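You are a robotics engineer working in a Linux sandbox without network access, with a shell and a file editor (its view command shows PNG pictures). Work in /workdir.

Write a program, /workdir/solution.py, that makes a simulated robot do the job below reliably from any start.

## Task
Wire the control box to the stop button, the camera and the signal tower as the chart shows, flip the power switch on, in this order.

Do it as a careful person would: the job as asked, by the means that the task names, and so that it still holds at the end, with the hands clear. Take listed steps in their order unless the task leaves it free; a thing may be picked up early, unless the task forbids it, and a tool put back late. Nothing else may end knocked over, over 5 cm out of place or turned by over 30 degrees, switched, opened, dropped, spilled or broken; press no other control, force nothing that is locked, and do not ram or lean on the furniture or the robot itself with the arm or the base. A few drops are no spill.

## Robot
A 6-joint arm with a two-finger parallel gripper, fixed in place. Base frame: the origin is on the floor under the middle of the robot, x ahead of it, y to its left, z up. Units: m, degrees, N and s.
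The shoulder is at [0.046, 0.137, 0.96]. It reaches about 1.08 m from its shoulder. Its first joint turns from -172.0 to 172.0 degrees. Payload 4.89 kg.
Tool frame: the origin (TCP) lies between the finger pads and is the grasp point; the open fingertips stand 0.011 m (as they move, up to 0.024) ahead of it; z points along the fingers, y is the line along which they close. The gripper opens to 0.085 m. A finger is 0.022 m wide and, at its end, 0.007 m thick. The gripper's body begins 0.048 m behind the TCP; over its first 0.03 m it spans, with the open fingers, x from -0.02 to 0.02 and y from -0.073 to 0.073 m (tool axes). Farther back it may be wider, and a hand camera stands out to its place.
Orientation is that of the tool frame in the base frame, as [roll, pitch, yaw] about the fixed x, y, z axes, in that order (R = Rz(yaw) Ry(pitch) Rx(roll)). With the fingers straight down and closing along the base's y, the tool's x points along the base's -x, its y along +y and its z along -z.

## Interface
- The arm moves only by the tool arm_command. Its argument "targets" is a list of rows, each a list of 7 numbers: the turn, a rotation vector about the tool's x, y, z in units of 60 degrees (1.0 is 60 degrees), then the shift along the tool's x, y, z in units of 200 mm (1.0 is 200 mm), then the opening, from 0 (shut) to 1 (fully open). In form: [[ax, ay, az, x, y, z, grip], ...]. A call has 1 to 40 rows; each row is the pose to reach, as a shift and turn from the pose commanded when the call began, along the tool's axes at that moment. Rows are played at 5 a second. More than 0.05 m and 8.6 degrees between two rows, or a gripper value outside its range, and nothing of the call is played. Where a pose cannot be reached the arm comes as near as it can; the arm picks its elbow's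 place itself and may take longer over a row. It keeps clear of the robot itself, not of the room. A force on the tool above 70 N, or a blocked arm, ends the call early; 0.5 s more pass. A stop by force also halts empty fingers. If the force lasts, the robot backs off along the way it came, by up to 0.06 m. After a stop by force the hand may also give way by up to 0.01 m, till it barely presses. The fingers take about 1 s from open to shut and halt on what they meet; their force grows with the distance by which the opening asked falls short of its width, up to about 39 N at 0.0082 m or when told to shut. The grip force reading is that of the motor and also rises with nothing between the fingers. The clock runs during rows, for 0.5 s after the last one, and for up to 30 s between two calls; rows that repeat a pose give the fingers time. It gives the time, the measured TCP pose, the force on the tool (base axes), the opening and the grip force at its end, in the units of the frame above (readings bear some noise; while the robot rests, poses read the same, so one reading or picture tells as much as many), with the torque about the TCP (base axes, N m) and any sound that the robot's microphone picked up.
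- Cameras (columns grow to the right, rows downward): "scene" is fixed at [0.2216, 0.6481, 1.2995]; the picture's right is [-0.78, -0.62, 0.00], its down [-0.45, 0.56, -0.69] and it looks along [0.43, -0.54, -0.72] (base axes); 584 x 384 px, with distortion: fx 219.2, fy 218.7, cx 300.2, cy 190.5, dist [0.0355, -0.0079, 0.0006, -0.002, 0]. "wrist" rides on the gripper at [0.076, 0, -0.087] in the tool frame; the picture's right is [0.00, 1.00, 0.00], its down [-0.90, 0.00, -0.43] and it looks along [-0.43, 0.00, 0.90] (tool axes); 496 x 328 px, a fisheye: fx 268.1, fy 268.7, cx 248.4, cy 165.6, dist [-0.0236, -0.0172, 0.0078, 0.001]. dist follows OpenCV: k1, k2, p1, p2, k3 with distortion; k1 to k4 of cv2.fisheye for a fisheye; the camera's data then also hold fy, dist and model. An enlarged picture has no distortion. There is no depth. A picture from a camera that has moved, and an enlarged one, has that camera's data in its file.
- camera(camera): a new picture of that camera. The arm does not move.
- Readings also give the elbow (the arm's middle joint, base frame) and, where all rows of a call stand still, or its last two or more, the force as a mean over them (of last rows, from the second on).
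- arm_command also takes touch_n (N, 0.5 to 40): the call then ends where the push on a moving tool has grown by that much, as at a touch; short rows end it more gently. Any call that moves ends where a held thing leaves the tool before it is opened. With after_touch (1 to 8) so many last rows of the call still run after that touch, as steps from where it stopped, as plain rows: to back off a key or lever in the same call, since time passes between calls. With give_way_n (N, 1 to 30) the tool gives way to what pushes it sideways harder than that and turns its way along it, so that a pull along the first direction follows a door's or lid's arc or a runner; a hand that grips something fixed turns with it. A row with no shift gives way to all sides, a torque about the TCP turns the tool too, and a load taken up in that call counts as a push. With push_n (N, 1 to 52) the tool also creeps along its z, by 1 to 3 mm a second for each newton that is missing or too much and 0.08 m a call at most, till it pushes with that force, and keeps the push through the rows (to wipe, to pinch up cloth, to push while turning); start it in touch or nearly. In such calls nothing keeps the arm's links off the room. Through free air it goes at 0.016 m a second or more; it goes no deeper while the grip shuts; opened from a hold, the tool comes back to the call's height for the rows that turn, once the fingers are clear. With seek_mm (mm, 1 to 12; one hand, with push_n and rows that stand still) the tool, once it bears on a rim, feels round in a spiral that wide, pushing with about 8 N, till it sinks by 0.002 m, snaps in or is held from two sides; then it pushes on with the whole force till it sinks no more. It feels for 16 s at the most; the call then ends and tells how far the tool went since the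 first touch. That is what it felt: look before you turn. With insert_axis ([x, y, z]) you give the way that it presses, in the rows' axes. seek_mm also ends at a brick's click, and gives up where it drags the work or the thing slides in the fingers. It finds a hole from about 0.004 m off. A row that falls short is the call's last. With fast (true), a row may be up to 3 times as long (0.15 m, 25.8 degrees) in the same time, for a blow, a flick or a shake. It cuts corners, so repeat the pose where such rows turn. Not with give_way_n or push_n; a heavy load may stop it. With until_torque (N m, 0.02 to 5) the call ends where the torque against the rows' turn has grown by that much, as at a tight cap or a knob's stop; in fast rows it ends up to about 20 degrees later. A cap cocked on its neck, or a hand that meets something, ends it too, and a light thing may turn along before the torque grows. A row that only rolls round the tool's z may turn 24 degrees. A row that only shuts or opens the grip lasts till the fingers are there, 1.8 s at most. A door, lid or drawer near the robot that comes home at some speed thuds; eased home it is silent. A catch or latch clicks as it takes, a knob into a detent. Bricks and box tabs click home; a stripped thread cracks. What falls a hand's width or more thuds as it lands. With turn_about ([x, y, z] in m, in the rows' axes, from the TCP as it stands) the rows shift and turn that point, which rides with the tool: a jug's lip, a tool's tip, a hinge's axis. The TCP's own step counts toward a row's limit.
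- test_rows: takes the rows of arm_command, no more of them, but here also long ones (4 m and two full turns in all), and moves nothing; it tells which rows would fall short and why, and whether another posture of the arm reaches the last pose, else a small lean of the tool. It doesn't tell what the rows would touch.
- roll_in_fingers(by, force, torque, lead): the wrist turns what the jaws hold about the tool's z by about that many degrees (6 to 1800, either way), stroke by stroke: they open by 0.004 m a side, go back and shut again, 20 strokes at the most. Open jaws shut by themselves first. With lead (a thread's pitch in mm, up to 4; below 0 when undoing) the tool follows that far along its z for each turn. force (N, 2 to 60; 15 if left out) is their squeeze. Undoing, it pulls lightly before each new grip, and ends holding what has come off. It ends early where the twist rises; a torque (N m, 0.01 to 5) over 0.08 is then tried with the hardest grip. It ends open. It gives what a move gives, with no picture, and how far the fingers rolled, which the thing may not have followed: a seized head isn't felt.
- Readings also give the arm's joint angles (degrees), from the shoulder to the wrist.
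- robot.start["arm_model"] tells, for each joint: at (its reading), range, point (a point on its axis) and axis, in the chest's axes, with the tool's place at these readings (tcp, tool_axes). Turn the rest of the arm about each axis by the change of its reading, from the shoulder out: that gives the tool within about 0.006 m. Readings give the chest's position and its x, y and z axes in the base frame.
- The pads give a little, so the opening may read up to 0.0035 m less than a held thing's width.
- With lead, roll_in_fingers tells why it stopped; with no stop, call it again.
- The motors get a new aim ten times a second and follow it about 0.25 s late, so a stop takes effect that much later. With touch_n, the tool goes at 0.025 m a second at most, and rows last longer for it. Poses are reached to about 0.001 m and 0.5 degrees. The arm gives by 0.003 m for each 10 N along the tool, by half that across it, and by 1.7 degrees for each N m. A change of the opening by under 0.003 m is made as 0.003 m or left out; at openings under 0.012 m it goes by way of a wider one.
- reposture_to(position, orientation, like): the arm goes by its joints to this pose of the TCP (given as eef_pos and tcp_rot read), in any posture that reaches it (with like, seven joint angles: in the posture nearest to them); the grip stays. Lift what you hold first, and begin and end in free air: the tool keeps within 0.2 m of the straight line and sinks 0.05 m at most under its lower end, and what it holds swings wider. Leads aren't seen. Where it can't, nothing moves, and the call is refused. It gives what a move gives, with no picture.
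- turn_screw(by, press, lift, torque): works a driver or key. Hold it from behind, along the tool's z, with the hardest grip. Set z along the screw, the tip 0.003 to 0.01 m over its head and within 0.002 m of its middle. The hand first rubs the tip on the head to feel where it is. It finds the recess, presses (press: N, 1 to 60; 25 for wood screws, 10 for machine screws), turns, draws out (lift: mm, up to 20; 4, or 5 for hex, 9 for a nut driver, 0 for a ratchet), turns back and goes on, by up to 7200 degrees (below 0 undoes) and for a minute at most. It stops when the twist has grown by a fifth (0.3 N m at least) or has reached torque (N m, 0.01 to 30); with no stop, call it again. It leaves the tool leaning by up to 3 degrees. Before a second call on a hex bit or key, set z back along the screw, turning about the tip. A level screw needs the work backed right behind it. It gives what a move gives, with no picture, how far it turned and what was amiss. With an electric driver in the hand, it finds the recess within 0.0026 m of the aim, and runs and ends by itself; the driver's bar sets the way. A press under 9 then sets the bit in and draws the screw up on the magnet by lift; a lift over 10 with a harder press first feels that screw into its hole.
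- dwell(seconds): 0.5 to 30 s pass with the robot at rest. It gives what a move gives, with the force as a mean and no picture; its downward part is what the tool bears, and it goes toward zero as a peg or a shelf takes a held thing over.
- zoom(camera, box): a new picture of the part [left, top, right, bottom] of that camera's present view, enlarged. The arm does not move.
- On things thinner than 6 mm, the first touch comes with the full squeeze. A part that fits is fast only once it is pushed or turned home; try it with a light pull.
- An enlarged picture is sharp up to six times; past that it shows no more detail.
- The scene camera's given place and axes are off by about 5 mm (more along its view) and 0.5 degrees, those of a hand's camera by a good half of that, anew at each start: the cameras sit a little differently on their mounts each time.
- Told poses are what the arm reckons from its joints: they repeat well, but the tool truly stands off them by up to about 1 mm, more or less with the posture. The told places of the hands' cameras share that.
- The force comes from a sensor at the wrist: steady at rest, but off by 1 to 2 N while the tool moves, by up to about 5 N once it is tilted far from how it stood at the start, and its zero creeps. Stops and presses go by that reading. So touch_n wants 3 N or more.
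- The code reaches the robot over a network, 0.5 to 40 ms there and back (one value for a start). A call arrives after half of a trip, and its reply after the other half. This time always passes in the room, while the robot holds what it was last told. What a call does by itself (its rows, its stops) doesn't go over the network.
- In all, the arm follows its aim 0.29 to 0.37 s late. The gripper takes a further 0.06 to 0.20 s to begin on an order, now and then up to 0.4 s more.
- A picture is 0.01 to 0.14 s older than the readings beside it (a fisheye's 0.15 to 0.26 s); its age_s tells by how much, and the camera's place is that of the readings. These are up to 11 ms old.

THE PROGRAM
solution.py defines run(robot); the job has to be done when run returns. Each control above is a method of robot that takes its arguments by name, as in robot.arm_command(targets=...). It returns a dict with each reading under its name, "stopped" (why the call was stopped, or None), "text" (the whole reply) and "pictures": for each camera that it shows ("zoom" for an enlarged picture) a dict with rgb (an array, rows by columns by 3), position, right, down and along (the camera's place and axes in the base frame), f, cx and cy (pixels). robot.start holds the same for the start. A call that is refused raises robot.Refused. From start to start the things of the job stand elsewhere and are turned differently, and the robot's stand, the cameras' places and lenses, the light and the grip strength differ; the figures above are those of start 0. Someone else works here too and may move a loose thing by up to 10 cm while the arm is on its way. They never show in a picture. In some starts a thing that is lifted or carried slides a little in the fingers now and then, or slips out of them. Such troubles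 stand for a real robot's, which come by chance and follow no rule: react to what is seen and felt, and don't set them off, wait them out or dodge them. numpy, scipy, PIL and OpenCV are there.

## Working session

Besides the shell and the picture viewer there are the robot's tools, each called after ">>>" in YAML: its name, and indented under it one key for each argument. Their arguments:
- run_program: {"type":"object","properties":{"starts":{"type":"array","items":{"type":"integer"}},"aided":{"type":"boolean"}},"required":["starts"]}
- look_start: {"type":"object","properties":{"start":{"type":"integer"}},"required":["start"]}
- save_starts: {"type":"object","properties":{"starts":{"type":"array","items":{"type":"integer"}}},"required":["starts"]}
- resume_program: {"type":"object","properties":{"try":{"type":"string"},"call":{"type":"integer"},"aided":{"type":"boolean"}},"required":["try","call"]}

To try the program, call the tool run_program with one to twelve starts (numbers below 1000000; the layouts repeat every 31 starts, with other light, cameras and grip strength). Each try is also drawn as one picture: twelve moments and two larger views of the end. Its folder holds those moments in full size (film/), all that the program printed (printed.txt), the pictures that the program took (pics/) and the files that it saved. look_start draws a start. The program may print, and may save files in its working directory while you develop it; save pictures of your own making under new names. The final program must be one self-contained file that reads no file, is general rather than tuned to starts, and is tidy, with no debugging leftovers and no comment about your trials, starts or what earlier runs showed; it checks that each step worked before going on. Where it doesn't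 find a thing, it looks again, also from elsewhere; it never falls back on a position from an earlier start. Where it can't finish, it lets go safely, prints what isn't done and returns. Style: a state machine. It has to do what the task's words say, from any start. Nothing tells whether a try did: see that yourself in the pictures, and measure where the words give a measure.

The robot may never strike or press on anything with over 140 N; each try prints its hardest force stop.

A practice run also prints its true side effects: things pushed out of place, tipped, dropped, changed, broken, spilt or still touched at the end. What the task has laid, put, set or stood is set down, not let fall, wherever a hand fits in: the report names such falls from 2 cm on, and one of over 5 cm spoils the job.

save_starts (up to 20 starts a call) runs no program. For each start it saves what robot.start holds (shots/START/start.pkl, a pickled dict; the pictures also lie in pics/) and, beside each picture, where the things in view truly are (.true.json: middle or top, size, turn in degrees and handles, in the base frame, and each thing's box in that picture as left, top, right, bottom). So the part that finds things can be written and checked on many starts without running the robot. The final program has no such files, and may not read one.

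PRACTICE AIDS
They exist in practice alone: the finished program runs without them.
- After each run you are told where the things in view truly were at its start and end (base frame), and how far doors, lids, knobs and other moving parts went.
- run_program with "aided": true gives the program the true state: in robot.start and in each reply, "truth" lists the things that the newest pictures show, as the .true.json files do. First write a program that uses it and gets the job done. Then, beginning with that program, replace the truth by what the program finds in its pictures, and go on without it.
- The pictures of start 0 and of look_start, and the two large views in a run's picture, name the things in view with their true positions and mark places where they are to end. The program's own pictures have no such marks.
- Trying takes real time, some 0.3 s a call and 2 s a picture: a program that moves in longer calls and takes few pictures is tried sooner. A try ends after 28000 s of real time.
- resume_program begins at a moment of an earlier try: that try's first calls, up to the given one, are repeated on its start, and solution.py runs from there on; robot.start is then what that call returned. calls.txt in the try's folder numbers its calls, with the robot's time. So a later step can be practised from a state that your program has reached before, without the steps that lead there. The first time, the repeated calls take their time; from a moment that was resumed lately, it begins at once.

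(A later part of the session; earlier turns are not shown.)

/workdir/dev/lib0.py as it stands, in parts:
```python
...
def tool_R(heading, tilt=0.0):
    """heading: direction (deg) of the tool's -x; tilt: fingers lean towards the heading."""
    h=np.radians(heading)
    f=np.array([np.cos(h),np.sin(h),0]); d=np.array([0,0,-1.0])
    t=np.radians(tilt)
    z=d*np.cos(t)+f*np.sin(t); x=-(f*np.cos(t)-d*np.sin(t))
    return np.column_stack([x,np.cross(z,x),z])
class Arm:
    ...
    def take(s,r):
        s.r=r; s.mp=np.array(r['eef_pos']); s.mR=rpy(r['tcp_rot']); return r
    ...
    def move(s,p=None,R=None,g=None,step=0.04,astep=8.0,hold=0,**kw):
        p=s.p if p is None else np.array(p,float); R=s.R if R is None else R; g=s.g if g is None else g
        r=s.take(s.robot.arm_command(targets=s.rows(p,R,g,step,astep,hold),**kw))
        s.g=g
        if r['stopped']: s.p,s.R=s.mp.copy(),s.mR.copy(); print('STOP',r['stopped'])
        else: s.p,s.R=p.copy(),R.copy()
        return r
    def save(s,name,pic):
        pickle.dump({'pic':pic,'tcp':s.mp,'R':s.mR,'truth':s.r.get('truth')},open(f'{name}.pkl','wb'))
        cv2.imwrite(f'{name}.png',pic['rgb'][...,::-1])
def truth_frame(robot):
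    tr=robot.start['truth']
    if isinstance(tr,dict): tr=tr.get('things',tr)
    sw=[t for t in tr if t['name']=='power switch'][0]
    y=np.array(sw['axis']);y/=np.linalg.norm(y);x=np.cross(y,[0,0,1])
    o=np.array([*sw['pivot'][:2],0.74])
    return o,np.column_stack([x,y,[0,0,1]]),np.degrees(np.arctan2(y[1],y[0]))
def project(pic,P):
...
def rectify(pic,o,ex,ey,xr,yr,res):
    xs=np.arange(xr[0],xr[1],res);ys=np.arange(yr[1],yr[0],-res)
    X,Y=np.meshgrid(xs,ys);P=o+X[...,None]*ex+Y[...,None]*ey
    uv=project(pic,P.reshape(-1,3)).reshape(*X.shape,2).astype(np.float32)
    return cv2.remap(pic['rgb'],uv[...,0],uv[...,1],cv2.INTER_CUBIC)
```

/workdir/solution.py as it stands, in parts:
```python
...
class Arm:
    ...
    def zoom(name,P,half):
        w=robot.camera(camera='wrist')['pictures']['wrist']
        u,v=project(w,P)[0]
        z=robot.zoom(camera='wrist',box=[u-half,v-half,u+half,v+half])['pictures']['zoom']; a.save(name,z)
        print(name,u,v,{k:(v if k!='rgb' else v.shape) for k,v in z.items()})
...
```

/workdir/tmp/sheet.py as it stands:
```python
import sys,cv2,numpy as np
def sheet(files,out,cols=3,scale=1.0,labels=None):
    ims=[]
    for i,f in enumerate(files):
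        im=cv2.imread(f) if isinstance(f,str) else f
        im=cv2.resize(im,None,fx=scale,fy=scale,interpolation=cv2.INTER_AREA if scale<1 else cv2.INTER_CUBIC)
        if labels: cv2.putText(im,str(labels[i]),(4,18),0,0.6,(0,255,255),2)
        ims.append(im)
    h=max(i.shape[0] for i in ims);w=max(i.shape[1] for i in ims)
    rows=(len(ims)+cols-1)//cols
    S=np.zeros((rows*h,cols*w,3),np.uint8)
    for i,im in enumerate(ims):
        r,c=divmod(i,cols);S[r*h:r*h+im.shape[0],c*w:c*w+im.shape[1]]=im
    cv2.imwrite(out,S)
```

```bash
cd /workdir/runs/005_start0; head -3 printed.txt; python3 - <<'E'
import sys,cv2,pickle,numpy as np
sys.path[:0]=['/workdir/tmp','/workdir/dev']
from sheet import sheet
from lib0 import *
ims=[]
tr=pickle.load(open('rtop.pkl','rb'))['truth']
st={'r':([0.227,0.502,0.748],176),'b':([0.388,0.455,0.7465],188),'y':([0.448,0.375,0.748],183)}
for k in 'rby':
    c,yaw=st[k];c=np.array(c);ex=np.array([np.cos(np.radians(yaw)),np.sin(np.radians(yaw)),0]);ey=np.cross([0,0,1],ex)
    p=pickle.load(open(k+'top.pkl','rb'))['pic']
    im=rectify(p,c,ex,ey,(-0.035,0.035),(-0.015,0.015),0.0001)[...,::-1].copy()
    for i in range(0,700,50): cv2.line(im,(i,290),(i,300),(255,255,255),1)
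    for i in range(0,300,50): cv2.line(im,(0,i),(10,i),(255,255,255),1)
    ims.append(im)
    ims.append(cv2.resize(cv2.imread(k+'side.png')[::-1,::-1][150:350,20:480],None,fx=1.5,fy=1.5))
sheet(ims,'/workdir/tmp/a.png',2)
E
```

```text
rtop 247.9038380554501 166.119185301452 {'position': array([0.2263, 0.5018, 0.908 ]), 'right': array([-1.    , -0.0023, -0.0024]), 'down': array([-2.3e-03,  1.0e+00, -6.0e-04]), 'along': array([ 2.4e-03, -6.0e-04, -1.0e+00]), 'f': 1066.7, 'cx': 249.9, 'cy': 245.6, 'age_s': 0.218, 'rgb': (496, 496, 3)}
rside 247.79272560359462 164.42564290471674 {'position': array([0.2274, 0.3289, 0.8467]), 'right': array([-1.    , -0.0036,  0.0023]), 'down': array([2.000e-04, 4.954e-01, 8.687e-01]), 'along': array([-0.0043,  0.8687, -0.4954]), 'f': 1295.7, 'cx': 251.0, 'cy': 253.6, 'age_s': 0.217, 'rgb': (496, 496, 3)}
btop 248.62509454474258 166.22491793183346 {'position': array([0.3882, 0.4554, 0.9077]), 'right': array([-1.e+00, -9.e-04,  3.e-04]), 'down': array([-9.0e-04,  1.0e+00, -4.7e-03]), 'along': array([-3.0e-04, -4.7e-03, -1.0e+00]), 'f': 1067.8, 'cx': 247.0, 'cy': 245.4, 'age_s': 0.222, 'rgb': (496, 496, 3)}
```

View /workdir/tmp/a.png

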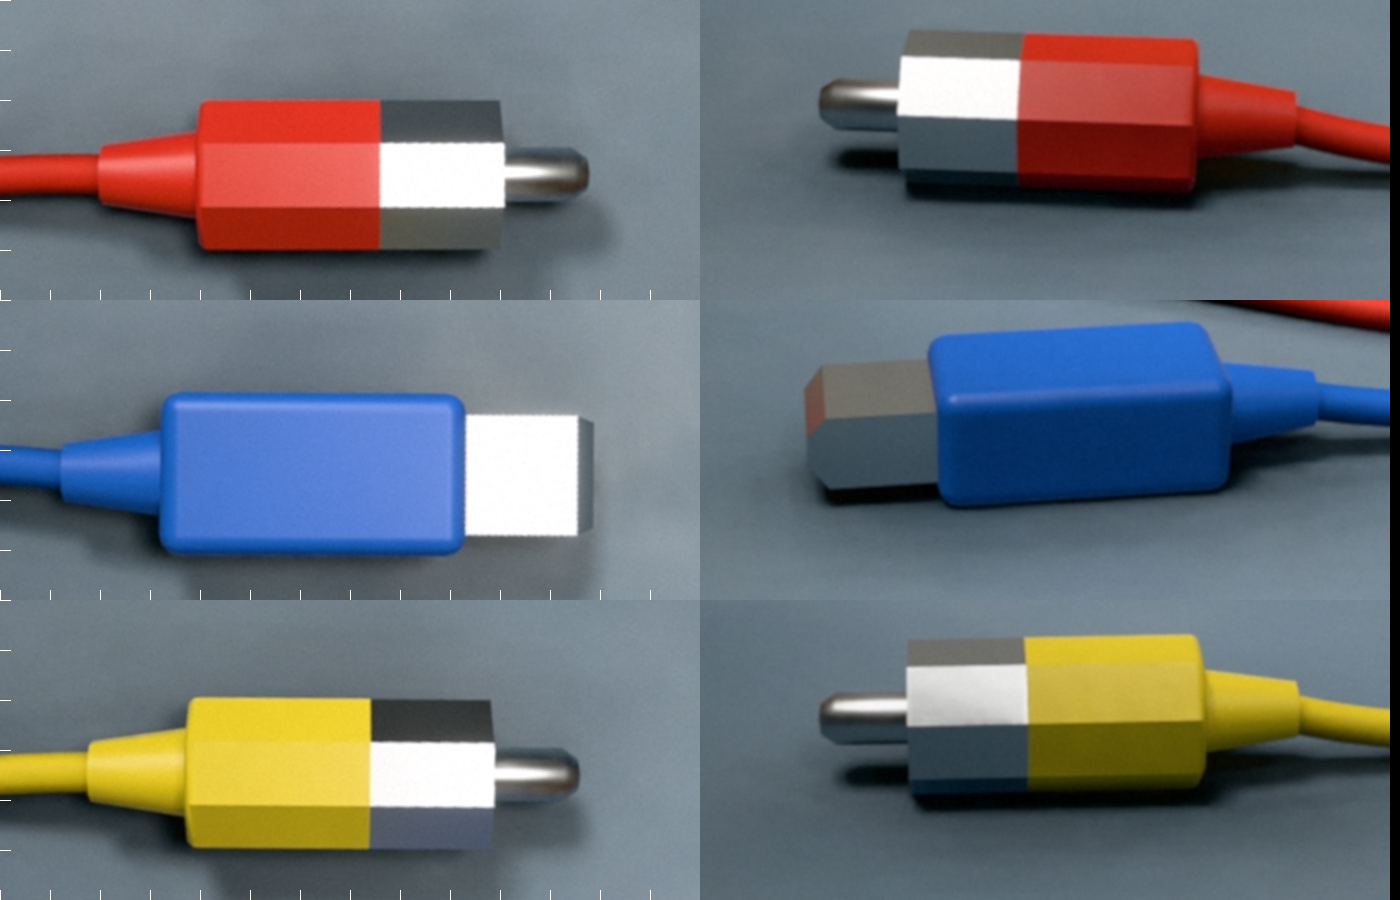

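```bash
cd /workdir/runs/005_start0; python3 - <<'E'
import sys,cv2,pickle,numpy as np
sys.path[:0]=['/workdir/tmp','/workdir/dev']
from sheet import sheet
from lib0 import *
ims=[]
o=np.array([0.545,0.632,0.74])
for j in range(3):
  for i,x in enumerate([-0.237,-0.08,0.0,0.1,0.215]):
    p=pickle.load(open(f's{i}{j}.pkl','rb'))['pic']
    im=rectify(p,o+[x,-0.04,0],np.array([1,0,0]),np.array([0,0,1]),(-0.045,0.045),(0.0,0.085),0.00025)[...,::-1].copy()
    ims.append(im)
sheet(ims,'/workdir/tmp/a.png',5)
E
```

```text
(no output)
```

View /workdir/tmp/a.png

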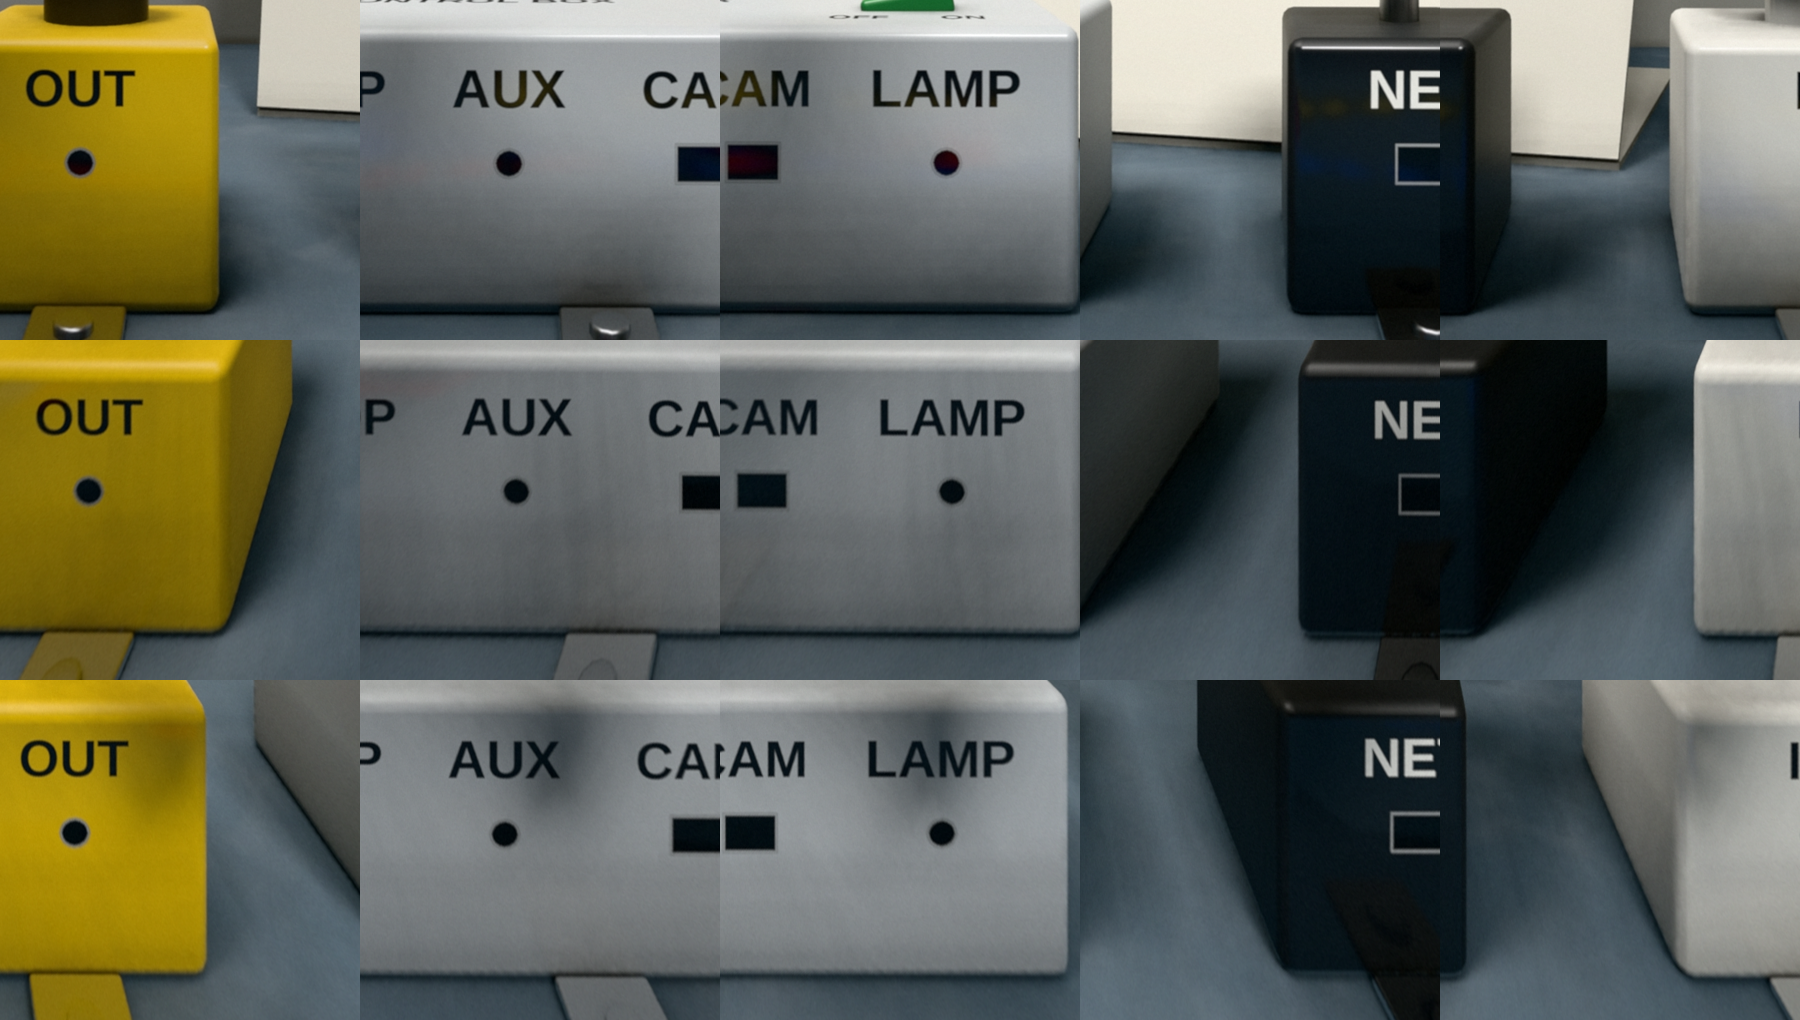

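```bash
cd /workdir
cd runs/005_start0; python3 - <<'E'
import sys,cv2,pickle,numpy as np
sys.path[:0]=['/workdir/tmp','/workdir/dev']
from lib0 import *
from scipy.optimize import least_squares
o=np.array([0.545,0.632,0.74])
guess={'OUT':-0.262,'AUX':-0.088,'CAM':-0.037,'LAMP':0.011,'STOP':-0.137}
obs=[]
for i in range(3):
  for j in range(3):
    d=pickle.load(open(f's{i}{j}.pkl','rb'));p=d['pic']
    g=cv2.GaussianBlur(p['rgb'].astype(np.float32)[...,1],(0,0),1)
    for k,x in guess.items():
        u,v=project(p,o+[x,-0.038,0.043])[0]
        if not(40<u<456 and 40<v<456): continue
        x0,y0=int(u)-38,int(v)-30;s=g[y0:y0+60,x0:x0+76]
        th=(s.min()+np.median(s))/2
        n,l,st,c=cv2.connectedComponentsWithStats((s<th).astype(np.uint8))
        b=1+np.argmin(np.linalg.norm(c[1:]-[38,30],axis=1))
        obs.append((k,d,c[b]+[x0,y0])); print(i,j,k,st[b])
names=sorted({k for k,_,_ in obs})
def fix(d,x):
    p=dict(d['pic']);R=d['R'];Q=R@Rot.from_rotvec(x[3:6]).as_matrix()@R.T
    p['position']=p['position']+R@x[:3]
    for a in('right','down','along'):p[a]=Q@p[a]
    return p
def res(x):
    r=[project(fix(d,x),x[6+3*names.index(k):][:3])[0]-uv for k,d,uv in obs]
    return np.concatenate([np.ravel(r)/1.0,x[:3]/0.003,x[3:6]/0.005])
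x0=np.concatenate([np.zeros(6)]+[o+[guess[k],-0.038,0.043] for k in names])
s=least_squares(res,x0,x_scale=0.001);x=s.x
sd=np.sqrt(np.diag(np.linalg.inv(s.jac.T@s.jac)))
print(np.round(x[:3]*1e3,2),np.degrees(x[3:6]),sd[:6]*1e3,np.round(s.fun,1))
for i,k in enumerate(names):print(k,np.round((x[6+3*i:9+3*i]-o)*1e3,2),sd[6+3*i:9+3*i]*1e3)
E
```

```text
0 0 OUT [ 26  21  30  27 604]
0 1 OUT [ 24  26  25  22 386]
0 2 OUT [ 29  25  29  22 479]
1 0 AUX [ 25  19  29  27 595]
1 0 CAM [  18   14   58   37 2032]
1 1 AUX [ 23  26  25  22 401]
1 1 CAM [  12   17   64   43 1769]
1 2 AUX [ 26  25  27  22 434]
1 2 CAM [  21   12   50   41 1216]
2 0 CAM [  12   17   58   36 2005]
2 0 LAMP [ 22  21  28  27 588]
2 1 CAM [  13   18   49   41 1227]
2 1 LAMP [ 20  26  27  22 444]
2 2 CAM [  11   14   63   45 1742]
2 2 LAMP [ 24  27  25  22 404]
[ 2.29  0.62 -1.58] [ 0.10734765 -0.00576646 -0.2239634 ] [0.81604689 0.89202498 0.74548855 3.97834766 4.11681627 2.53257045] [-0.2 -0.7  0.4  0.8 -0.4  0.1 -0.6  0.2 -0.5  0.1  0.3 -0.4  0.3  0.1
  0.5  0.2  0.1  0.4 -0.7 -0.1 -0.7  0.4  0.3 -0.1  0.   0.1  0.5 -0.3
  0.5 -0.6  0.8  0.2 -0.5  0.4 -0.  -0.8]
AUX [-88.59 -36.8   41.73] [0.2687656  0.33738376 0.61073709]
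CAM [-38.56 -36.83  41.89] [0.2489657  0.24111579 0.58404204]
LAMP [ 11.33 -37.02  42.16] [0.26973259 0.33450968 0.61088936]
OUT [-263.56  -36.43   41.59] [0.276831   0.34379229 0.61363753]
```

```bash
cd /workdir
cat > dev/ex3.py <<'E'
LOG=open('log.txt','w')
def log(*a): print(*a,file=LOG,flush=True)
def brief(r): return f"t={r['clock']} p={r['eef_pos']} rot={r['tcp_rot']} F={r['wrist_force']} T={r['torque']} w={r['gripper_width']} gf={r['grip_force']} stop={r['stopped']} "+' '.join(f'{k}={v}' for k,v in r.items() if k not in ('clock','eef_pos','tcp_rot','wrist_force','torque','gripper_width','grip_force','stopped','text','truth','pictures','joint angles','elbow','chest position','chest axes',"joints allow a turn about the tool's z of"))
def run(robot):
    a=Arm(robot); o,T,h=truth_frame(robot)
    W=lambda *v:o+T@np.array(v)
    def plugs(r,nm): return [(t['centre'],t['yaw'],t['tilt']) for t in r['truth'] if t['name']==nm]
    def shot(n): r=robot.camera(camera='wrist'); a.r=r; a.save(n,r['pictures']['wrist']); return r
    tr=robot.start['truth']
    a.move(W(-0.25,-0.25,0.2),tool_R(h))
    for g,tl in((0.18,0),(0.4,0),(0.18,20)):
        a.move(W(-0.25,-0.25,0.04),tool_R(h,tl),g,hold=2); log('above',brief(a.r))
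        r=a.move(W(-0.25,-0.25,0.0),touch_n=4,step=0.002); log('touch',g,tl,brief(r)); log(r['text'].split('\n')[0])
        log(brief(a.take(robot.dwell(seconds=0.5))))
    a.move(W(-0.25,-0.25,0.1))
    t=[t for t in tr if t['name']=='red plug'][0]; c=np.array(t['centre']); yaw=t['yaw']+90
    d=np.array([np.cos(np.radians(yaw)),np.sin(np.radians(yaw)),0]); c[2]=0.7474
    TILT=20; R=tool_R(yaw,TILT); G=c-0.003*d; off=np.array([0,0,0.0205])
    a.move(G-R@off+[0,0,0.06],R,0.38,hold=1); shot('pre')
    r=a.move(G-R@off,step=0.01,hold=1); log('down',brief(r)); shot('down')
    r=a.move(g=0,hold=2); log('grip',brief(r),plugs(r,'red plug')); shot('grip')
    r=a.move(a.p+[0,0,0.04],step=0.01); log('lift',brief(r),plugs(r,'red plug'))
    R=tool_R(h,TILT); S=W(-0.2635,-0.037,0.042); y=T[:,1]
    tip=off+R.T@y*0.0275
    r=a.move(S-y*0.03-R@tip,R,step=0.015,astep=6,hold=1); r=shot('front'); log('front',brief(r),plugs(r,'red plug'))
    r=a.move(S-y*0.004-R@tip,step=0.01,hold=1); r=shot('near'); log('near',brief(r),plugs(r,'red plug'))
    a.save('nearz',robot.zoom(camera='wrist',box=[188,150,308,270])['pictures']['zoom'])
    for k in range(-3,17):
        r=a.move(S+y*0.001*k-R@tip,hold=2); log(k,brief(r),plugs(r,'red plug'))
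        if abs(r['wrist_force'][1])>45: break
    r=shot('in');log(plugs(r,'red plug'))
    a.save('inz',robot.zoom(camera='wrist',box=[188,150,308,270])['pictures']['zoom'])
    for k in range(k,k-9,-1):
        r=a.move(S+y*0.001*k-R@tip,hold=2); log(k,brief(r),plugs(r,'red plug'))
        if r['wrist_force'][1]>4: break
    r=a.move(g=0.35,hold=2); r=a.move(a.p-R[:,2]*0.06); r=shot('after');log(brief(r),plugs(r,'red plug'))
    a.move(W(-0.1,-0.1,0.3),tool_R(h));shot('top')
E
cat dev/lib0.py dev/ex3.py > solution.py
```

```text
(no output)
```

>>> run_program:
  starts: [0]
  aided: true

```text
start 0: the program crashed; ended at 32 s after 20 calls; force stops 0; side effects: cell red lead a is still touched; picture: runs/006_start0/film.png
truly, at the start (base frame, m): red lead middle [0.404, 0.494, 0.744]; red plug middle [0.227, 0.502, 0.747], turned 86.0 degrees; red plug middle [0.579, 0.462, 0.748], turned -108.0 degrees; blue lead middle [0.591, 0.485, 0.743]; blue plug middle [0.388, 0.455, 0.746], turned 98.0 degrees; blue plug middle [0.793, 0.512, 0.746], turned -82.0 degrees; yellow lead middle [0.68, 0.389, 0.743]; yellow plug middle [0.448, 0.375, 0.747], turned 93.0 degrees; yellow plug middle [0.913, 0.397, 0.747], turned -87.0 degrees; power switch middle [0.545, 0.632, 0.816], turned to -10.0 degrees (shut -10.0, open 10.0)
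truly, at the end (base frame, m): red lead middle [0.413, 0.48, 0.756]; red plug middle [0.281, 0.54, 0.782], turned 1.0 degrees; red plug middle [0.588, 0.466, 0.748], turned -107.0 degrees; blue lead middle [0.591, 0.484, 0.743]; blue plug middle [0.388, 0.455, 0.746], turned 98.0 degrees; blue plug middle [0.793, 0.512, 0.746], turned -82.0 degrees; yellow lead middle [0.68, 0.389, 0.743]; yellow plug middle [0.448, 0.375, 0.747], turned 93.0 degrees; yellow plug middle [0.913, 0.397, 0.747], turned -87.0 degrees; power switch middle [0.545, 0.632, 0.816], turned to -10.0 degrees (shut -10.0, open 10.0); wiring chart middle [0.569, 0.838, 0.873], turned -11.0 degrees
truly, parts that move: power switch turns from -10 (shut) to 10 (open) degrees: -10 at the start, -10 to -10 on the way, -10 at the end
STOP stopped in row 11: the force on the tool changed by as much as was asked; the commanded pose now lies on the row's line, as far along as the tool got
STOP stopped in row 11: the force on the tool changed by as much as was asked; the commanded pose now lies on the row's line, as far along as the tool got
STOP stopped in row 9: the force on the tool changed by as much as was asked; the commanded pose now lies on the row's line, as far along as the tool got
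Traceback (most recent call last):
  File "solution.py", line 89, in run
    r=a.move(S-y*0.03-R@tip,R,step=0.015,astep=6,hold=1); r=shot('front'); log('front',brief(r),plugs(r,'red plug'))
                                                                                       ~~~~~^^^
  File "solution.py", line 67, in brief
    def brief(r): return f"t={r['clock']} p={r['eef_pos']} rot={r['tcp_rot']} F={r['wrist_force']} T={r['torque']} w={r['gripper_width']} gf={r['grip_force']} stop={r['stopped']} "+' '.join(f'{k}={v}' for k,v in r.items() if k not in ('clock','eef_pos','tcp_rot','wrist_force','torque','gripper_width','grip_force','stopped','text','truth','pictures','joint angles','elbow','chest position','chest axes',"joints allow a turn about the tool's z of"))
                              ~^^^^^^^^^
KeyError: 'clock'
```

```bash
cd /workdir; cat runs/006_start0/log.txt | cut -c1-260; sed -i "s/def shot(n): r=robot.camera(camera='wrist'); a.r=r;/def shot(n): r={**a.r,**robot.camera(camera='wrist')}; a.r=r;/" dev/ex3.py; sed -i "s/; print('STOP',r\['stopped'\])//" dev/lib0.py; cat dev/lib0.py dev/ex3.py > solution.py
```

```text
above t=4.8 p=[0.294, 0.3814, 0.7804] rot=[-179.9, 0.0, -90.1] F=[0.4, 0.2, -0.5] T=[-0.03, 0.05, 0.01] w=0.0156 gf=0.1 stop=None mean force=[0.85, 0.47, -0.83]
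touch 0.18 0 t=7.4 p=[0.2945, 0.3822, 0.7645] rot=[-180.0, 0.0, -90.1] F=[0.7, -0.1, 0.1] T=[-0.01, 0.11, 0.01] w=0.0156 gf=0.0 stop=stopped in row 11: the force on the tool changed by as much as was asked; the commanded pose now lies on the row's line, as far
clock: 7.4
t=8.4 p=[0.2945, 0.3823, 0.7646] rot=[-179.9, 0.0, -90.1] F=[0.4, 0.0, 0.1] T=[-0.02, 0.07, 0.01] w=0.0156 gf=0.1 stop=None mean force=[0.42, 0.13, 0.11]
above t=9.7 p=[0.2945, 0.3821, 0.78] rot=[-179.9, 0.0, -90.1] F=[0.2, 0.1, -0.4] T=[-0.01, 0.04, -0.01] w=0.0335 gf=0.0 stop=None mean force=[0.23, 0.09, -0.37]
touch 0.4 0 t=12.3 p=[0.2945, 0.3819, 0.7636] rot=[-179.9, 0.0, -90.1] F=[0.5, -0.4, 0.6] T=[0.11, 0.08, 0.0] w=0.0335 gf=0.0 stop=stopped in row 11: the force on the tool changed by as much as was asked; the commanded pose now lies on the row's line, as far a
clock: 12.3
t=13.3 p=[0.2945, 0.3819, 0.7636] rot=[-180.0, 0.0, -90.1] F=[0.6, -0.5, 0.4] T=[0.09, 0.09, 0.0] w=0.0335 gf=0.1 stop=None mean force=[0.51, -0.62, 0.31]
above t=14.9 p=[0.2958, 0.3823, 0.7795] rot=[179.7, 20.0, -89.9] F=[-0.1, 0.7, -0.9] T=[-0.04, 0.01, 0.01] w=0.0156 gf=0.1 stop=None mean force=[-0.07, 0.98, -0.63]
touch 0.18 20 t=17.3 p=[0.2953, 0.3819, 0.7668] rot=[179.7, 20.0, -89.9] F=[0.1, 0.7, -0.1] T=[-0.1, 0.05, 0.04] w=0.0156 gf=0.1 stop=stopped in row 9: the force on the tool changed by as much as was asked; the commanded pose now lies on the row's line, as far
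clock: 17.3
t=18.3 p=[0.2953, 0.382, 0.7668] rot=[179.7, 20.0, -89.9] F=[0.1, 0.7, -0.3] T=[-0.09, 0.05, 0.03] w=0.0156 gf=0.0 stop=None mean force=[-0.05, 0.68, -0.38]
down t=24.6 p=[0.2371, 0.5013, 0.7666] rot=[179.9, 20.0, -4.2] F=[0.9, -0.2, -0.3] T=[0.0, 0.16, -0.01] w=0.0328 gf=0.1 stop=None 
grip t=26.4 p=[0.2371, 0.5014, 0.7669] rot=[179.9, 20.0, -4.2] F=[0.9, 0.2, 0.6] T=[0.05, 0.13, -0.03] w=0.0148 gf=38.9 stop=None mean force=[0.87, 0.12, 0.25] [([0.226, 0.502, 0.747], 86.0, 90), ([0.579, 0.462, 0.748], -108.0, 88)]
lift t=28.0 p=[0.2372, 0.5011, 0.8063] rot=[179.9, 20.0, -4.2] F=[0.3, -0.6, -0.9] T=[0.06, 0.07, -0.04] w=0.0148 gf=38.6 stop=None  [([0.227, 0.501, 0.787], 86.0, 90), ([0.578, 0.463, 0.748], -107.0, 88)]
```

>>> run_program:
  starts: [0]
  aided: true

```text
start 0: the program ran to its end; ended at 74 s after 59 calls; force stops 0; side effects: none; picture: runs/007_start0/film.png
truly, at the start (base frame, m): red lead middle [0.404, 0.494, 0.744]; red plug middle [0.227, 0.502, 0.747], turned 86.0 degrees; red plug middle [0.579, 0.462, 0.748], turned -108.0 degrees; blue lead middle [0.591, 0.485, 0.743]; blue plug middle [0.388, 0.455, 0.746], turned 98.0 degrees; blue plug middle [0.793, 0.512, 0.746], turned -82.0 degrees; yellow lead middle [0.68, 0.389, 0.743]; yellow plug middle [0.448, 0.375, 0.747], turned 93.0 degrees; yellow plug middle [0.913, 0.397, 0.747], turned -87.0 degrees; power switch middle [0.545, 0.632, 0.816], turned to -10.0 degrees (shut -10.0, open 10.0)
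truly, at the end (base frame, m): red lead middle [0.407, 0.496, 0.755]; red plug middle [0.28, 0.579, 0.78], turned 0.0 degrees; red plug middle [0.582, 0.466, 0.748], turned -103.0 degrees; blue lead middle [0.591, 0.484, 0.743]; blue plug middle [0.388, 0.455, 0.746], turned 98.0 degrees; blue plug middle [0.793, 0.512, 0.746], turned -82.0 degrees; yellow lead middle [0.68, 0.389, 0.743]; yellow plug middle [0.448, 0.375, 0.747], turned 93.0 degrees; yellow plug middle [0.913, 0.397, 0.747], turned -87.0 degrees; power switch middle [0.545, 0.632, 0.816], turned to -10.0 degrees (shut -10.0, open 10.0); wiring chart middle [0.569, 0.838, 0.873], turned -11.0 degrees
truly, parts that move: power switch turns from -10 (shut) to 10 (open) degrees: -10 at the start, -10 to -10 on the way, -10 at the end
```

```bash
cd /workdir/runs/007_start0; tail -n +13 log.txt | sed 's/stop=None//; s/mean force/mF/; s/, (\[0.5[^)]*)//; s/F=\[[^]]*\] T/T/' | cut -c1-230; python3 -c "
import sys,cv2;sys.path.insert(0,'/workdir/tmp')
from sheet import sheet
fs=['pre','down','grip','front','near','in','after','top']
ims=[cv2.imread(f+'.png')[::-1,::-1].copy() for f in fs]+[cv2.imread(f+'.png')[::-1,::-1][100:428].copy() for f in ('nearz',)]
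sheet(ims,'/workdir/tmp/a.png',3)
"
```

```text
down t=24.5 p=[0.237, 0.5013, 0.7665] rot=[179.9, 20.0, -4.2] T=[0.01, 0.17, -0.01] w=0.0328 gf=0.1  
grip t=26.4 p=[0.2371, 0.5014, 0.7669] rot=[179.9, 20.0, -4.2] T=[0.05, 0.15, -0.02] w=0.0148 gf=38.9  mF=[0.93, 0.1, 0.3] [([0.227, 0.502, 0.747], 86.0, 90)]
lift t=28.0 p=[0.2372, 0.5011, 0.8063] rot=[179.9, 20.0, -4.2] T=[0.06, 0.11, -0.04] w=0.0148 gf=38.6   [([0.227, 0.501, 0.787], 86.0, 90)]
front t=31.8 p=[0.2818, 0.5305, 0.8011] rot=[-179.9, 20.1, -89.7] T=[-0.05, 0.02, 0.04] w=0.0148 gf=39.1  taken= [([0.281, 0.541, 0.781], 0.0, 92)]
near t=33.2 p=[0.2809, 0.5566, 0.801] rot=[-179.9, 20.1, -89.7] T=[-0.04, -0.02, 0.04] w=0.0148 gf=38.4  taken= [([0.281, 0.567, 0.781], 0.0, 92)]
-3 t=34.5 p=[0.2813, 0.5579, 0.8011] rot=[-179.9, 20.1, -89.7] T=[-0.01, 0.02, 0.05] w=0.0148 gf=38.5  mF=[0.09, 0.47, -0.87] [([0.281, 0.568, 0.781], 0.0, 92)]
-2 t=35.6 p=[0.2813, 0.5579, 0.8011] rot=[-179.9, 20.1, -89.7] T=[0.02, 0.0, 0.04] w=0.0148 gf=38.9  mF=[0.07, 0.39, -0.76] [([0.281, 0.568, 0.781], 0.0, 92)]
-1 t=36.9 p=[0.2813, 0.5595, 0.8008] rot=[-179.9, 20.1, -89.7] T=[-0.06, -0.03, 0.02] w=0.0148 gf=39.1  mF=[-0.2, 1.12, -1.21] [([0.281, 0.569, 0.781], 0.0, 92)]
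0 t=38.1 p=[0.2817, 0.5609, 0.801] rot=[-179.9, 20.1, -89.7] T=[-0.07, -0.04, 0.0] w=0.0148 gf=38.7  mF=[-0.25, 1.18, -1.21] [([0.281, 0.571, 0.781], 0.0, 92)]
1 t=39.3 p=[0.2817, 0.5609, 0.801] rot=[-179.9, 20.1, -89.7] T=[-0.11, -0.06, 0.0] w=0.0148 gf=38.8  mF=[-0.26, 1.17, -1.21] [([0.281, 0.571, 0.781], 0.0, 92)]
2 t=40.5 p=[0.2809, 0.5615, 0.7996] rot=[180.0, 19.8, -89.6] T=[-0.26, 0.05, 0.12] w=0.0148 gf=38.9  mF=[-1.75, -1.66, -3.12] [([0.281, 0.571, 0.78], 0.0, 91)]
3 t=41.7 p=[0.2808, 0.5616, 0.7997] rot=[-179.9, 19.6, -89.7] T=[-0.29, 0.04, 0.06] w=0.0148 gf=39.1  mF=[-0.58, -2.74, -4.12] [([0.28, 0.571, 0.78], 0.0, 91)]
4 t=42.9 p=[0.2809, 0.562, 0.7998] rot=[-179.9, 19.5, -89.8] T=[-0.24, 0.02, 0.05] w=0.0148 gf=38.9  mF=[-0.68, -5.37, -4.19] [([0.28, 0.572, 0.78], 0.0, 91)]
5 t=44.1 p=[0.2808, 0.5624, 0.7998] rot=[-179.9, 19.5, -89.8] T=[-0.23, 0.05, 0.06] w=0.0148 gf=38.9  mF=[-0.42, -6.29, -4.05] [([0.28, 0.572, 0.78], 0.0, 91)]
6 t=45.3 p=[0.2809, 0.5632, 0.7999] rot=[180.0, 19.4, -89.7] T=[-0.29, 0.1, 0.12] w=0.0148 gf=39.0  mF=[-1.61, -7.95, -3.43] [([0.28, 0.573, 0.78], 0.0, 91)]
7 t=46.5 p=[0.281, 0.5637, 0.7996] rot=[180.0, 19.3, -89.8] T=[-0.24, 0.08, 0.1] w=0.0148 gf=39.2  mF=[-0.67, -8.96, -3.59] [([0.28, 0.574, 0.78], 0.0, 91)]
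8 t=47.7 p=[0.2809, 0.564, 0.7997] rot=[180.0, 19.3, -89.8] T=[-0.26, 0.05, 0.08] w=0.0148 gf=39.2  mF=[-0.58, -10.64, -3.24] [([0.28, 0.574, 0.78], 0.0, 91)]
9 t=48.9 p=[0.281, 0.5645, 0.7999] rot=[180.0, 19.2, -89.8] T=[-0.31, 0.05, 0.1] w=0.0148 gf=38.5  mF=[-1.25, -11.53, -3.17] [([0.28, 0.574, 0.78], 0.0, 91)]
10 t=50.1 p=[0.281, 0.5649, 0.8] rot=[179.9, 19.1, -89.8] T=[-0.38, 0.08, 0.12] w=0.0148 gf=39.4  mF=[-1.26, -14.37, -2.7] [([0.28, 0.574, 0.78], 0.0, 90)]
11 t=51.3 p=[0.2809, 0.565, 0.8] rot=[179.9, 19.0, -89.8] T=[-0.4, 0.04, 0.11] w=0.0148 gf=39.0  mF=[-1.36, -15.37, -2.72] [([0.28, 0.575, 0.78], 0.0, 90)]
12 t=52.5 p=[0.2809, 0.5656, 0.8] rot=[179.9, 18.9, -89.8] T=[-0.4, 0.09, 0.15] w=0.0148 gf=38.6  mF=[-1.9, -18.84, -2.19] [([0.28, 0.575, 0.78], 0.0, 90)]
13 t=53.7 p=[0.2809, 0.5659, 0.8] rot=[179.9, 18.8, -89.8] T=[-0.47, 0.12, 0.16] w=0.0148 gf=38.6  mF=[-2.1, -20.18, -2.19] [([0.28, 0.575, 0.78], 0.0, 90)]
14 t=54.9 p=[0.2807, 0.5663, 0.8001] rot=[179.9, 18.7, -89.9] T=[-0.51, 0.09, 0.14] w=0.0148 gf=38.4  mF=[-0.73, -22.25, -2.19] [([0.28, 0.576, 0.78], 0.0, 90)]
15 t=56.1 p=[0.2808, 0.5697, 0.8001] rot=[179.9, 19.0, -89.8] T=[-0.38, 0.07, 0.13] w=0.0148 gf=38.8  mF=[-2.65, -14.63, -3.54] heard=snap [([0.28, 0.579, 0.78], 0.0, 90)]
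16 t=57.4 p=[0.2807, 0.5701, 0.8002] rot=[179.9, 19.0, -89.8] T=[-0.37, 0.1, 0.11] w=0.0148 gf=39.1  mF=[-2.31, -16.18, -3.19] [([0.28, 0.58, 0.78], 0.0, 90)]
[([0.28, 0.58, 0.78], 0.0, 90)]
16 t=58.6 p=[0.2807, 0.5702, 0.8002] rot=[179.9, 19.0, -89.9] T=[-0.38, 0.1, 0.07] w=0.0148 gf=38.9  mF=[-2.35, -16.48, -3.09] [([0.28, 0.58, 0.78], 0.0, 90)]
15 t=59.8 p=[0.2807, 0.5701, 0.8002] rot=[179.9, 19.0, -89.9] T=[-0.41, 0.07, 0.05] w=0.0148 gf=38.6  mF=[-1.83, -12.36, -3.82] [([0.28, 0.58, 0.78], 0.0, 90)]
14 t=61.0 p=[0.2807, 0.5701, 0.8002] rot=[-180.0, 19.0, -89.9] T=[-0.38, 0.07, 0.05] w=0.0148 gf=38.8  mF=[-1.81, -11.96, -3.79] [([0.28, 0.58, 0.78], 0.0, 90)]
13 t=62.2 p=[0.2806, 0.5701, 0.8001] rot=[-180.0, 19.2, -89.9] T=[-0.36, 0.05, 0.04] w=0.0148 gf=39.0  mF=[-1.37, -7.57, -4.38] [([0.28, 0.58, 0.78], 0.0, 90)]
12 t=63.4 p=[0.2807, 0.57, 0.8001] rot=[179.9, 19.3, -89.8] T=[-0.33, 0.09, 0.08] w=0.0148 gf=39.0  mF=[-2.46, -5.0, -4.51] [([0.28, 0.58, 0.78], 0.0, 91)]
11 t=64.6 p=[0.2807, 0.5699, 0.8] rot=[-180.0, 19.5, -89.7] T=[-0.24, 0.11, 0.09] w=0.0148 gf=38.8  mF=[-1.38, -2.1, -5.34] [([0.28, 0.58, 0.78], 0.0, 91)]
10 t=65.8 p=[0.2807, 0.5699, 0.7999] rot=[-180.0, 19.5, -89.7] T=[-0.26, 0.08, 0.09] w=0.0148 gf=38.6  mF=[-1.95, -1.62, -5.7] [([0.28, 0.58, 0.78], 0.0, 91)]
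9 t=67.0 p=[0.2807, 0.5698, 0.7999] rot=[180.0, 19.7, -89.7] T=[-0.2, 0.1, 0.09] w=0.0148 gf=39.2  mF=[-1.63, 2.47, -6.63] [([0.28, 0.579, 0.78], 0.0, 91)]
8 t=68.2 p=[0.2807, 0.5697, 0.7997] rot=[-179.9, 20.0, -89.7] T=[-0.1, 0.04, 0.06] w=0.0148 gf=38.8  mF=[-0.86, 6.61, -7.33] [([0.28, 0.579, 0.78], 0.0, 91)]
t=71.7 p=[0.281, 0.5471, 0.8577] rot=[-179.9, 20.1, -89.7] T=[-0.13, 0.13, 0.03] w=0.0296 gf=0.0  taken= [([0.28, 0.579, 0.78], 0.0, 91)]
```

View /workdir/tmp/a.png

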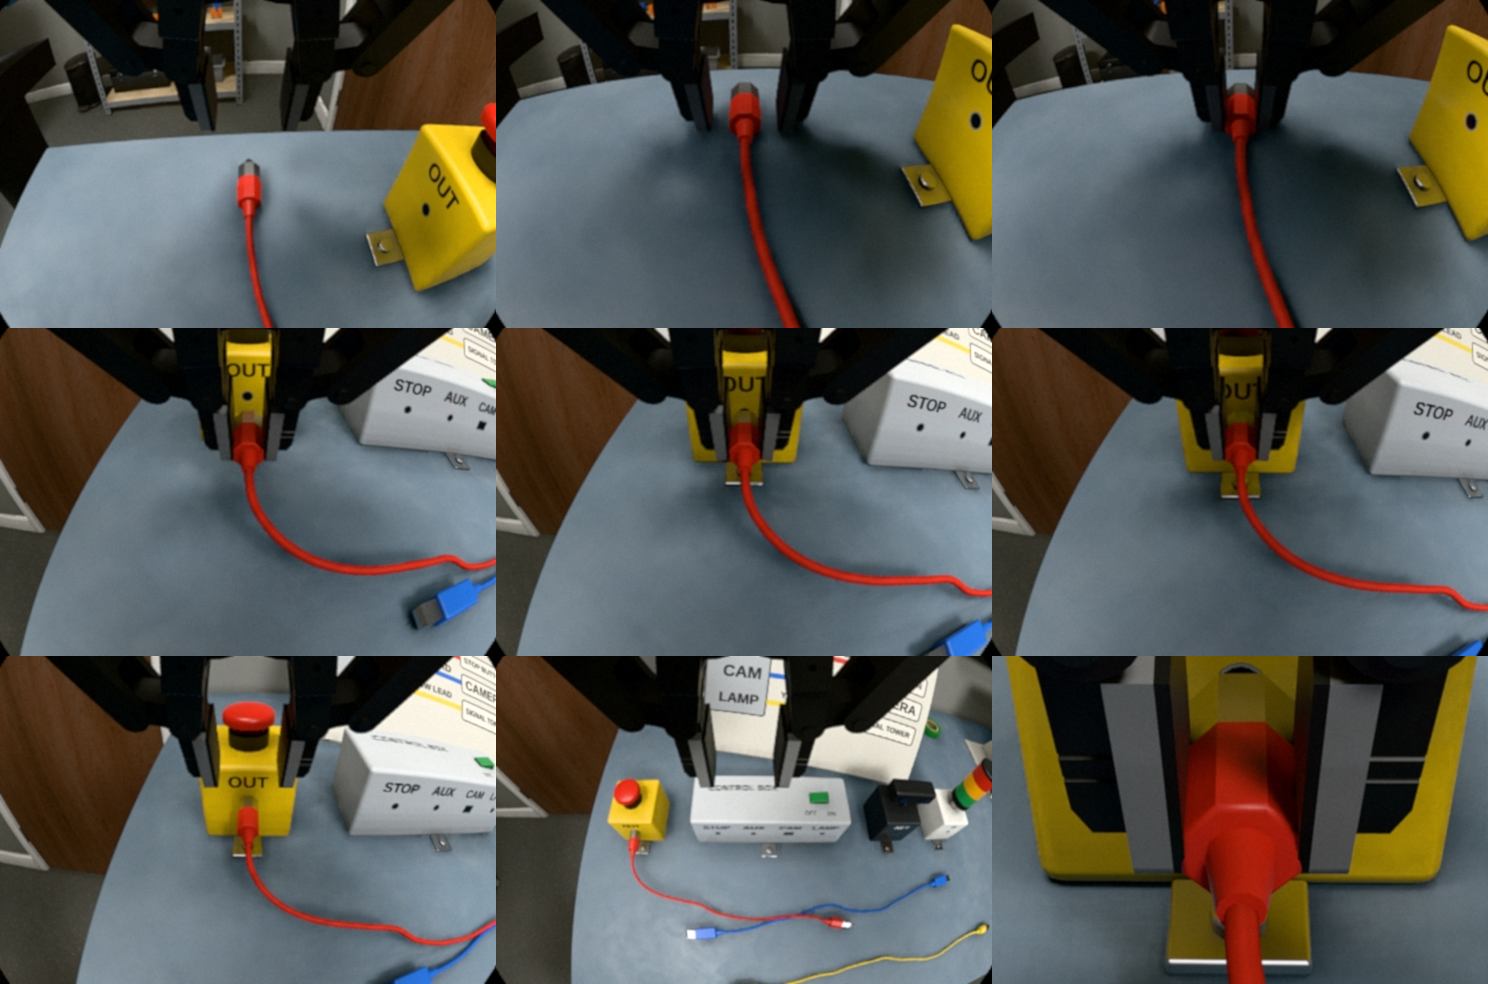

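```bash
cd /workdir
cat > dev/ex4.py <<'E'
LOG=open('log.txt','w')
def log(*a): print(*a,file=LOG,flush=True)
def run(robot):
    a=Arm(robot); o,T,h=truth_frame(robot)
    W=lambda *v:o+T@np.array(v)
    def brief(r): return f"p={np.round((T.T@(np.array(r['eef_pos'])-o))*1e3,1)} F={r.get('mean force',r['wrist_force'])} w={r['gripper_width']} {r.get('heard','')} {(r['stopped'] or '')[:150]}"
    def plugs(r,nm): return [(t['centre'],t['yaw'],t['tilt']) for t in r['truth'] if t['name']==nm][:1]
    def shot(n): r={**a.r,**robot.camera(camera='wrist')}; a.r=r; a.save(n,r['pictures']['wrist']); return r
    tr=robot.start['truth']
    a.move(W(0,-0.25,0.25),tool_R(h))
    for i,x in enumerate((-0.25,0.0,0.2)):
        a.move(W(x,-0.14,0.2),tool_R(h,30),hold=1); shot(f'f{i}')
        a.move(W(x,-0.02,0.3),tool_R(h,-10),hold=1); shot(f't{i}')
    a.move(W(0,-0.25,0.25),tool_R(h))
    y=T[:,1]
    for nm,sx,back,hh,s,tipd in (('red plug',-0.265,0.003,0.7474,0.0205,0.0275),('blue plug',-0.04,0.005,0.7465,0.0215,0.0315)):
        t=[t for t in shot('x')['truth']+tr if t['name']==nm][0]; c=np.array(t['centre']); yaw=t['yaw']+90
        d=np.array([np.cos(np.radians(yaw)),np.sin(np.radians(yaw)),0]); c[2]=hh
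        R=tool_R(yaw,20); G=c-back*d; off=np.array([0,0,s])
        a.move(G-R@off+[0,0,0.06],R,0.38,hold=1)
        r=a.move(G-R@off,step=0.01,hold=1); r=a.move(g=0,hold=2); log('grip',brief(r),plugs(shot('grip'+nm[0]),nm))
        r=a.move(a.p+[0,0,0.035],step=0.01)
        R=tool_R(h,20); S=W(sx+0.0008,-0.037,0.0407); tip=off+R.T@y*tipd
        r=a.move(S-y*0.05-R@tip,R,step=0.015,astep=6,hold=1); r=shot('front'+nm[0]); log('front',brief(r),plugs(r,nm))
        a.save('frontz'+nm[0],robot.zoom(camera='wrist',box=[188,150,308,270])['pictures']['zoom'])
        for dx,dz,dt,dh in ((6,0,0,0),(4,0,0,0),(3,0,0,0),(2,0,0,0),(0,4,0,0),(0,3,0,0),(0,-3,0,0),(0,2,0,0),(0,0,15,0),(0,0,8,0),(0,0,0,12),(0,0,0,0)):
            R=tool_R(h+dh,20+dt); Q=S+T@np.array([dx,0,dz])*1e-3
            a.move(Q-y*0.006-R@tip,R,step=0.01,hold=1)
            r=a.move(Q+y*0.005-R@tip,step=0.002,hold=3)
            log(nm,dx,dz,dt,dh,'tip',np.round(T.T@(a.mp+a.mR@tip-S)*1e3,1),brief(r),plugs(r,nm))
            r=a.move(Q-y*0.006-R@tip,step=0.004,hold=2); log('      back',np.round(T.T@(a.mp+a.mR@tip-S)*1e3,1),r.get('mean force'),r.get('heard',''))
        for k in range(0,34,3):
            r=a.move(S+y*0.001*k-R@tip,hold=2); log(k,np.round(T.T@(a.mp+a.mR@tip-S)*1e3,1),brief(r),plugs(r,nm))
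            if 'heard' in r or abs(r['wrist_force'][1])>50: break
        a.move(a.mp,hold=1)
        r=a.move(g=0.35,hold=2); r=a.move(a.p-R[:,2]*0.06); r=shot('after'+nm[0]);log(brief(r),plugs(r,nm))
        a.move(W(-0.1,-0.2,0.25),tool_R(h))
    a.move(W(0.008,0,0.13),tool_R(h),0,hold=2); shot('sw0')
    for k in range(110,94,-2):
        r=a.move(W(0.008,0,k*1e-3),hold=2,step=0.005); log(k,brief(r),[t['now'] for t in r['truth'] if 'now' in t])
        if r['wrist_force'][2]>30: break
    a.move(W(0.008,0,0.15));shot('sw1')
    a.move(W(-0.1,-0.1,0.3),tool_R(h),1);shot('top')
E
cat dev/lib0.py dev/ex4.py > solution.py
```

```text
(no output)
```

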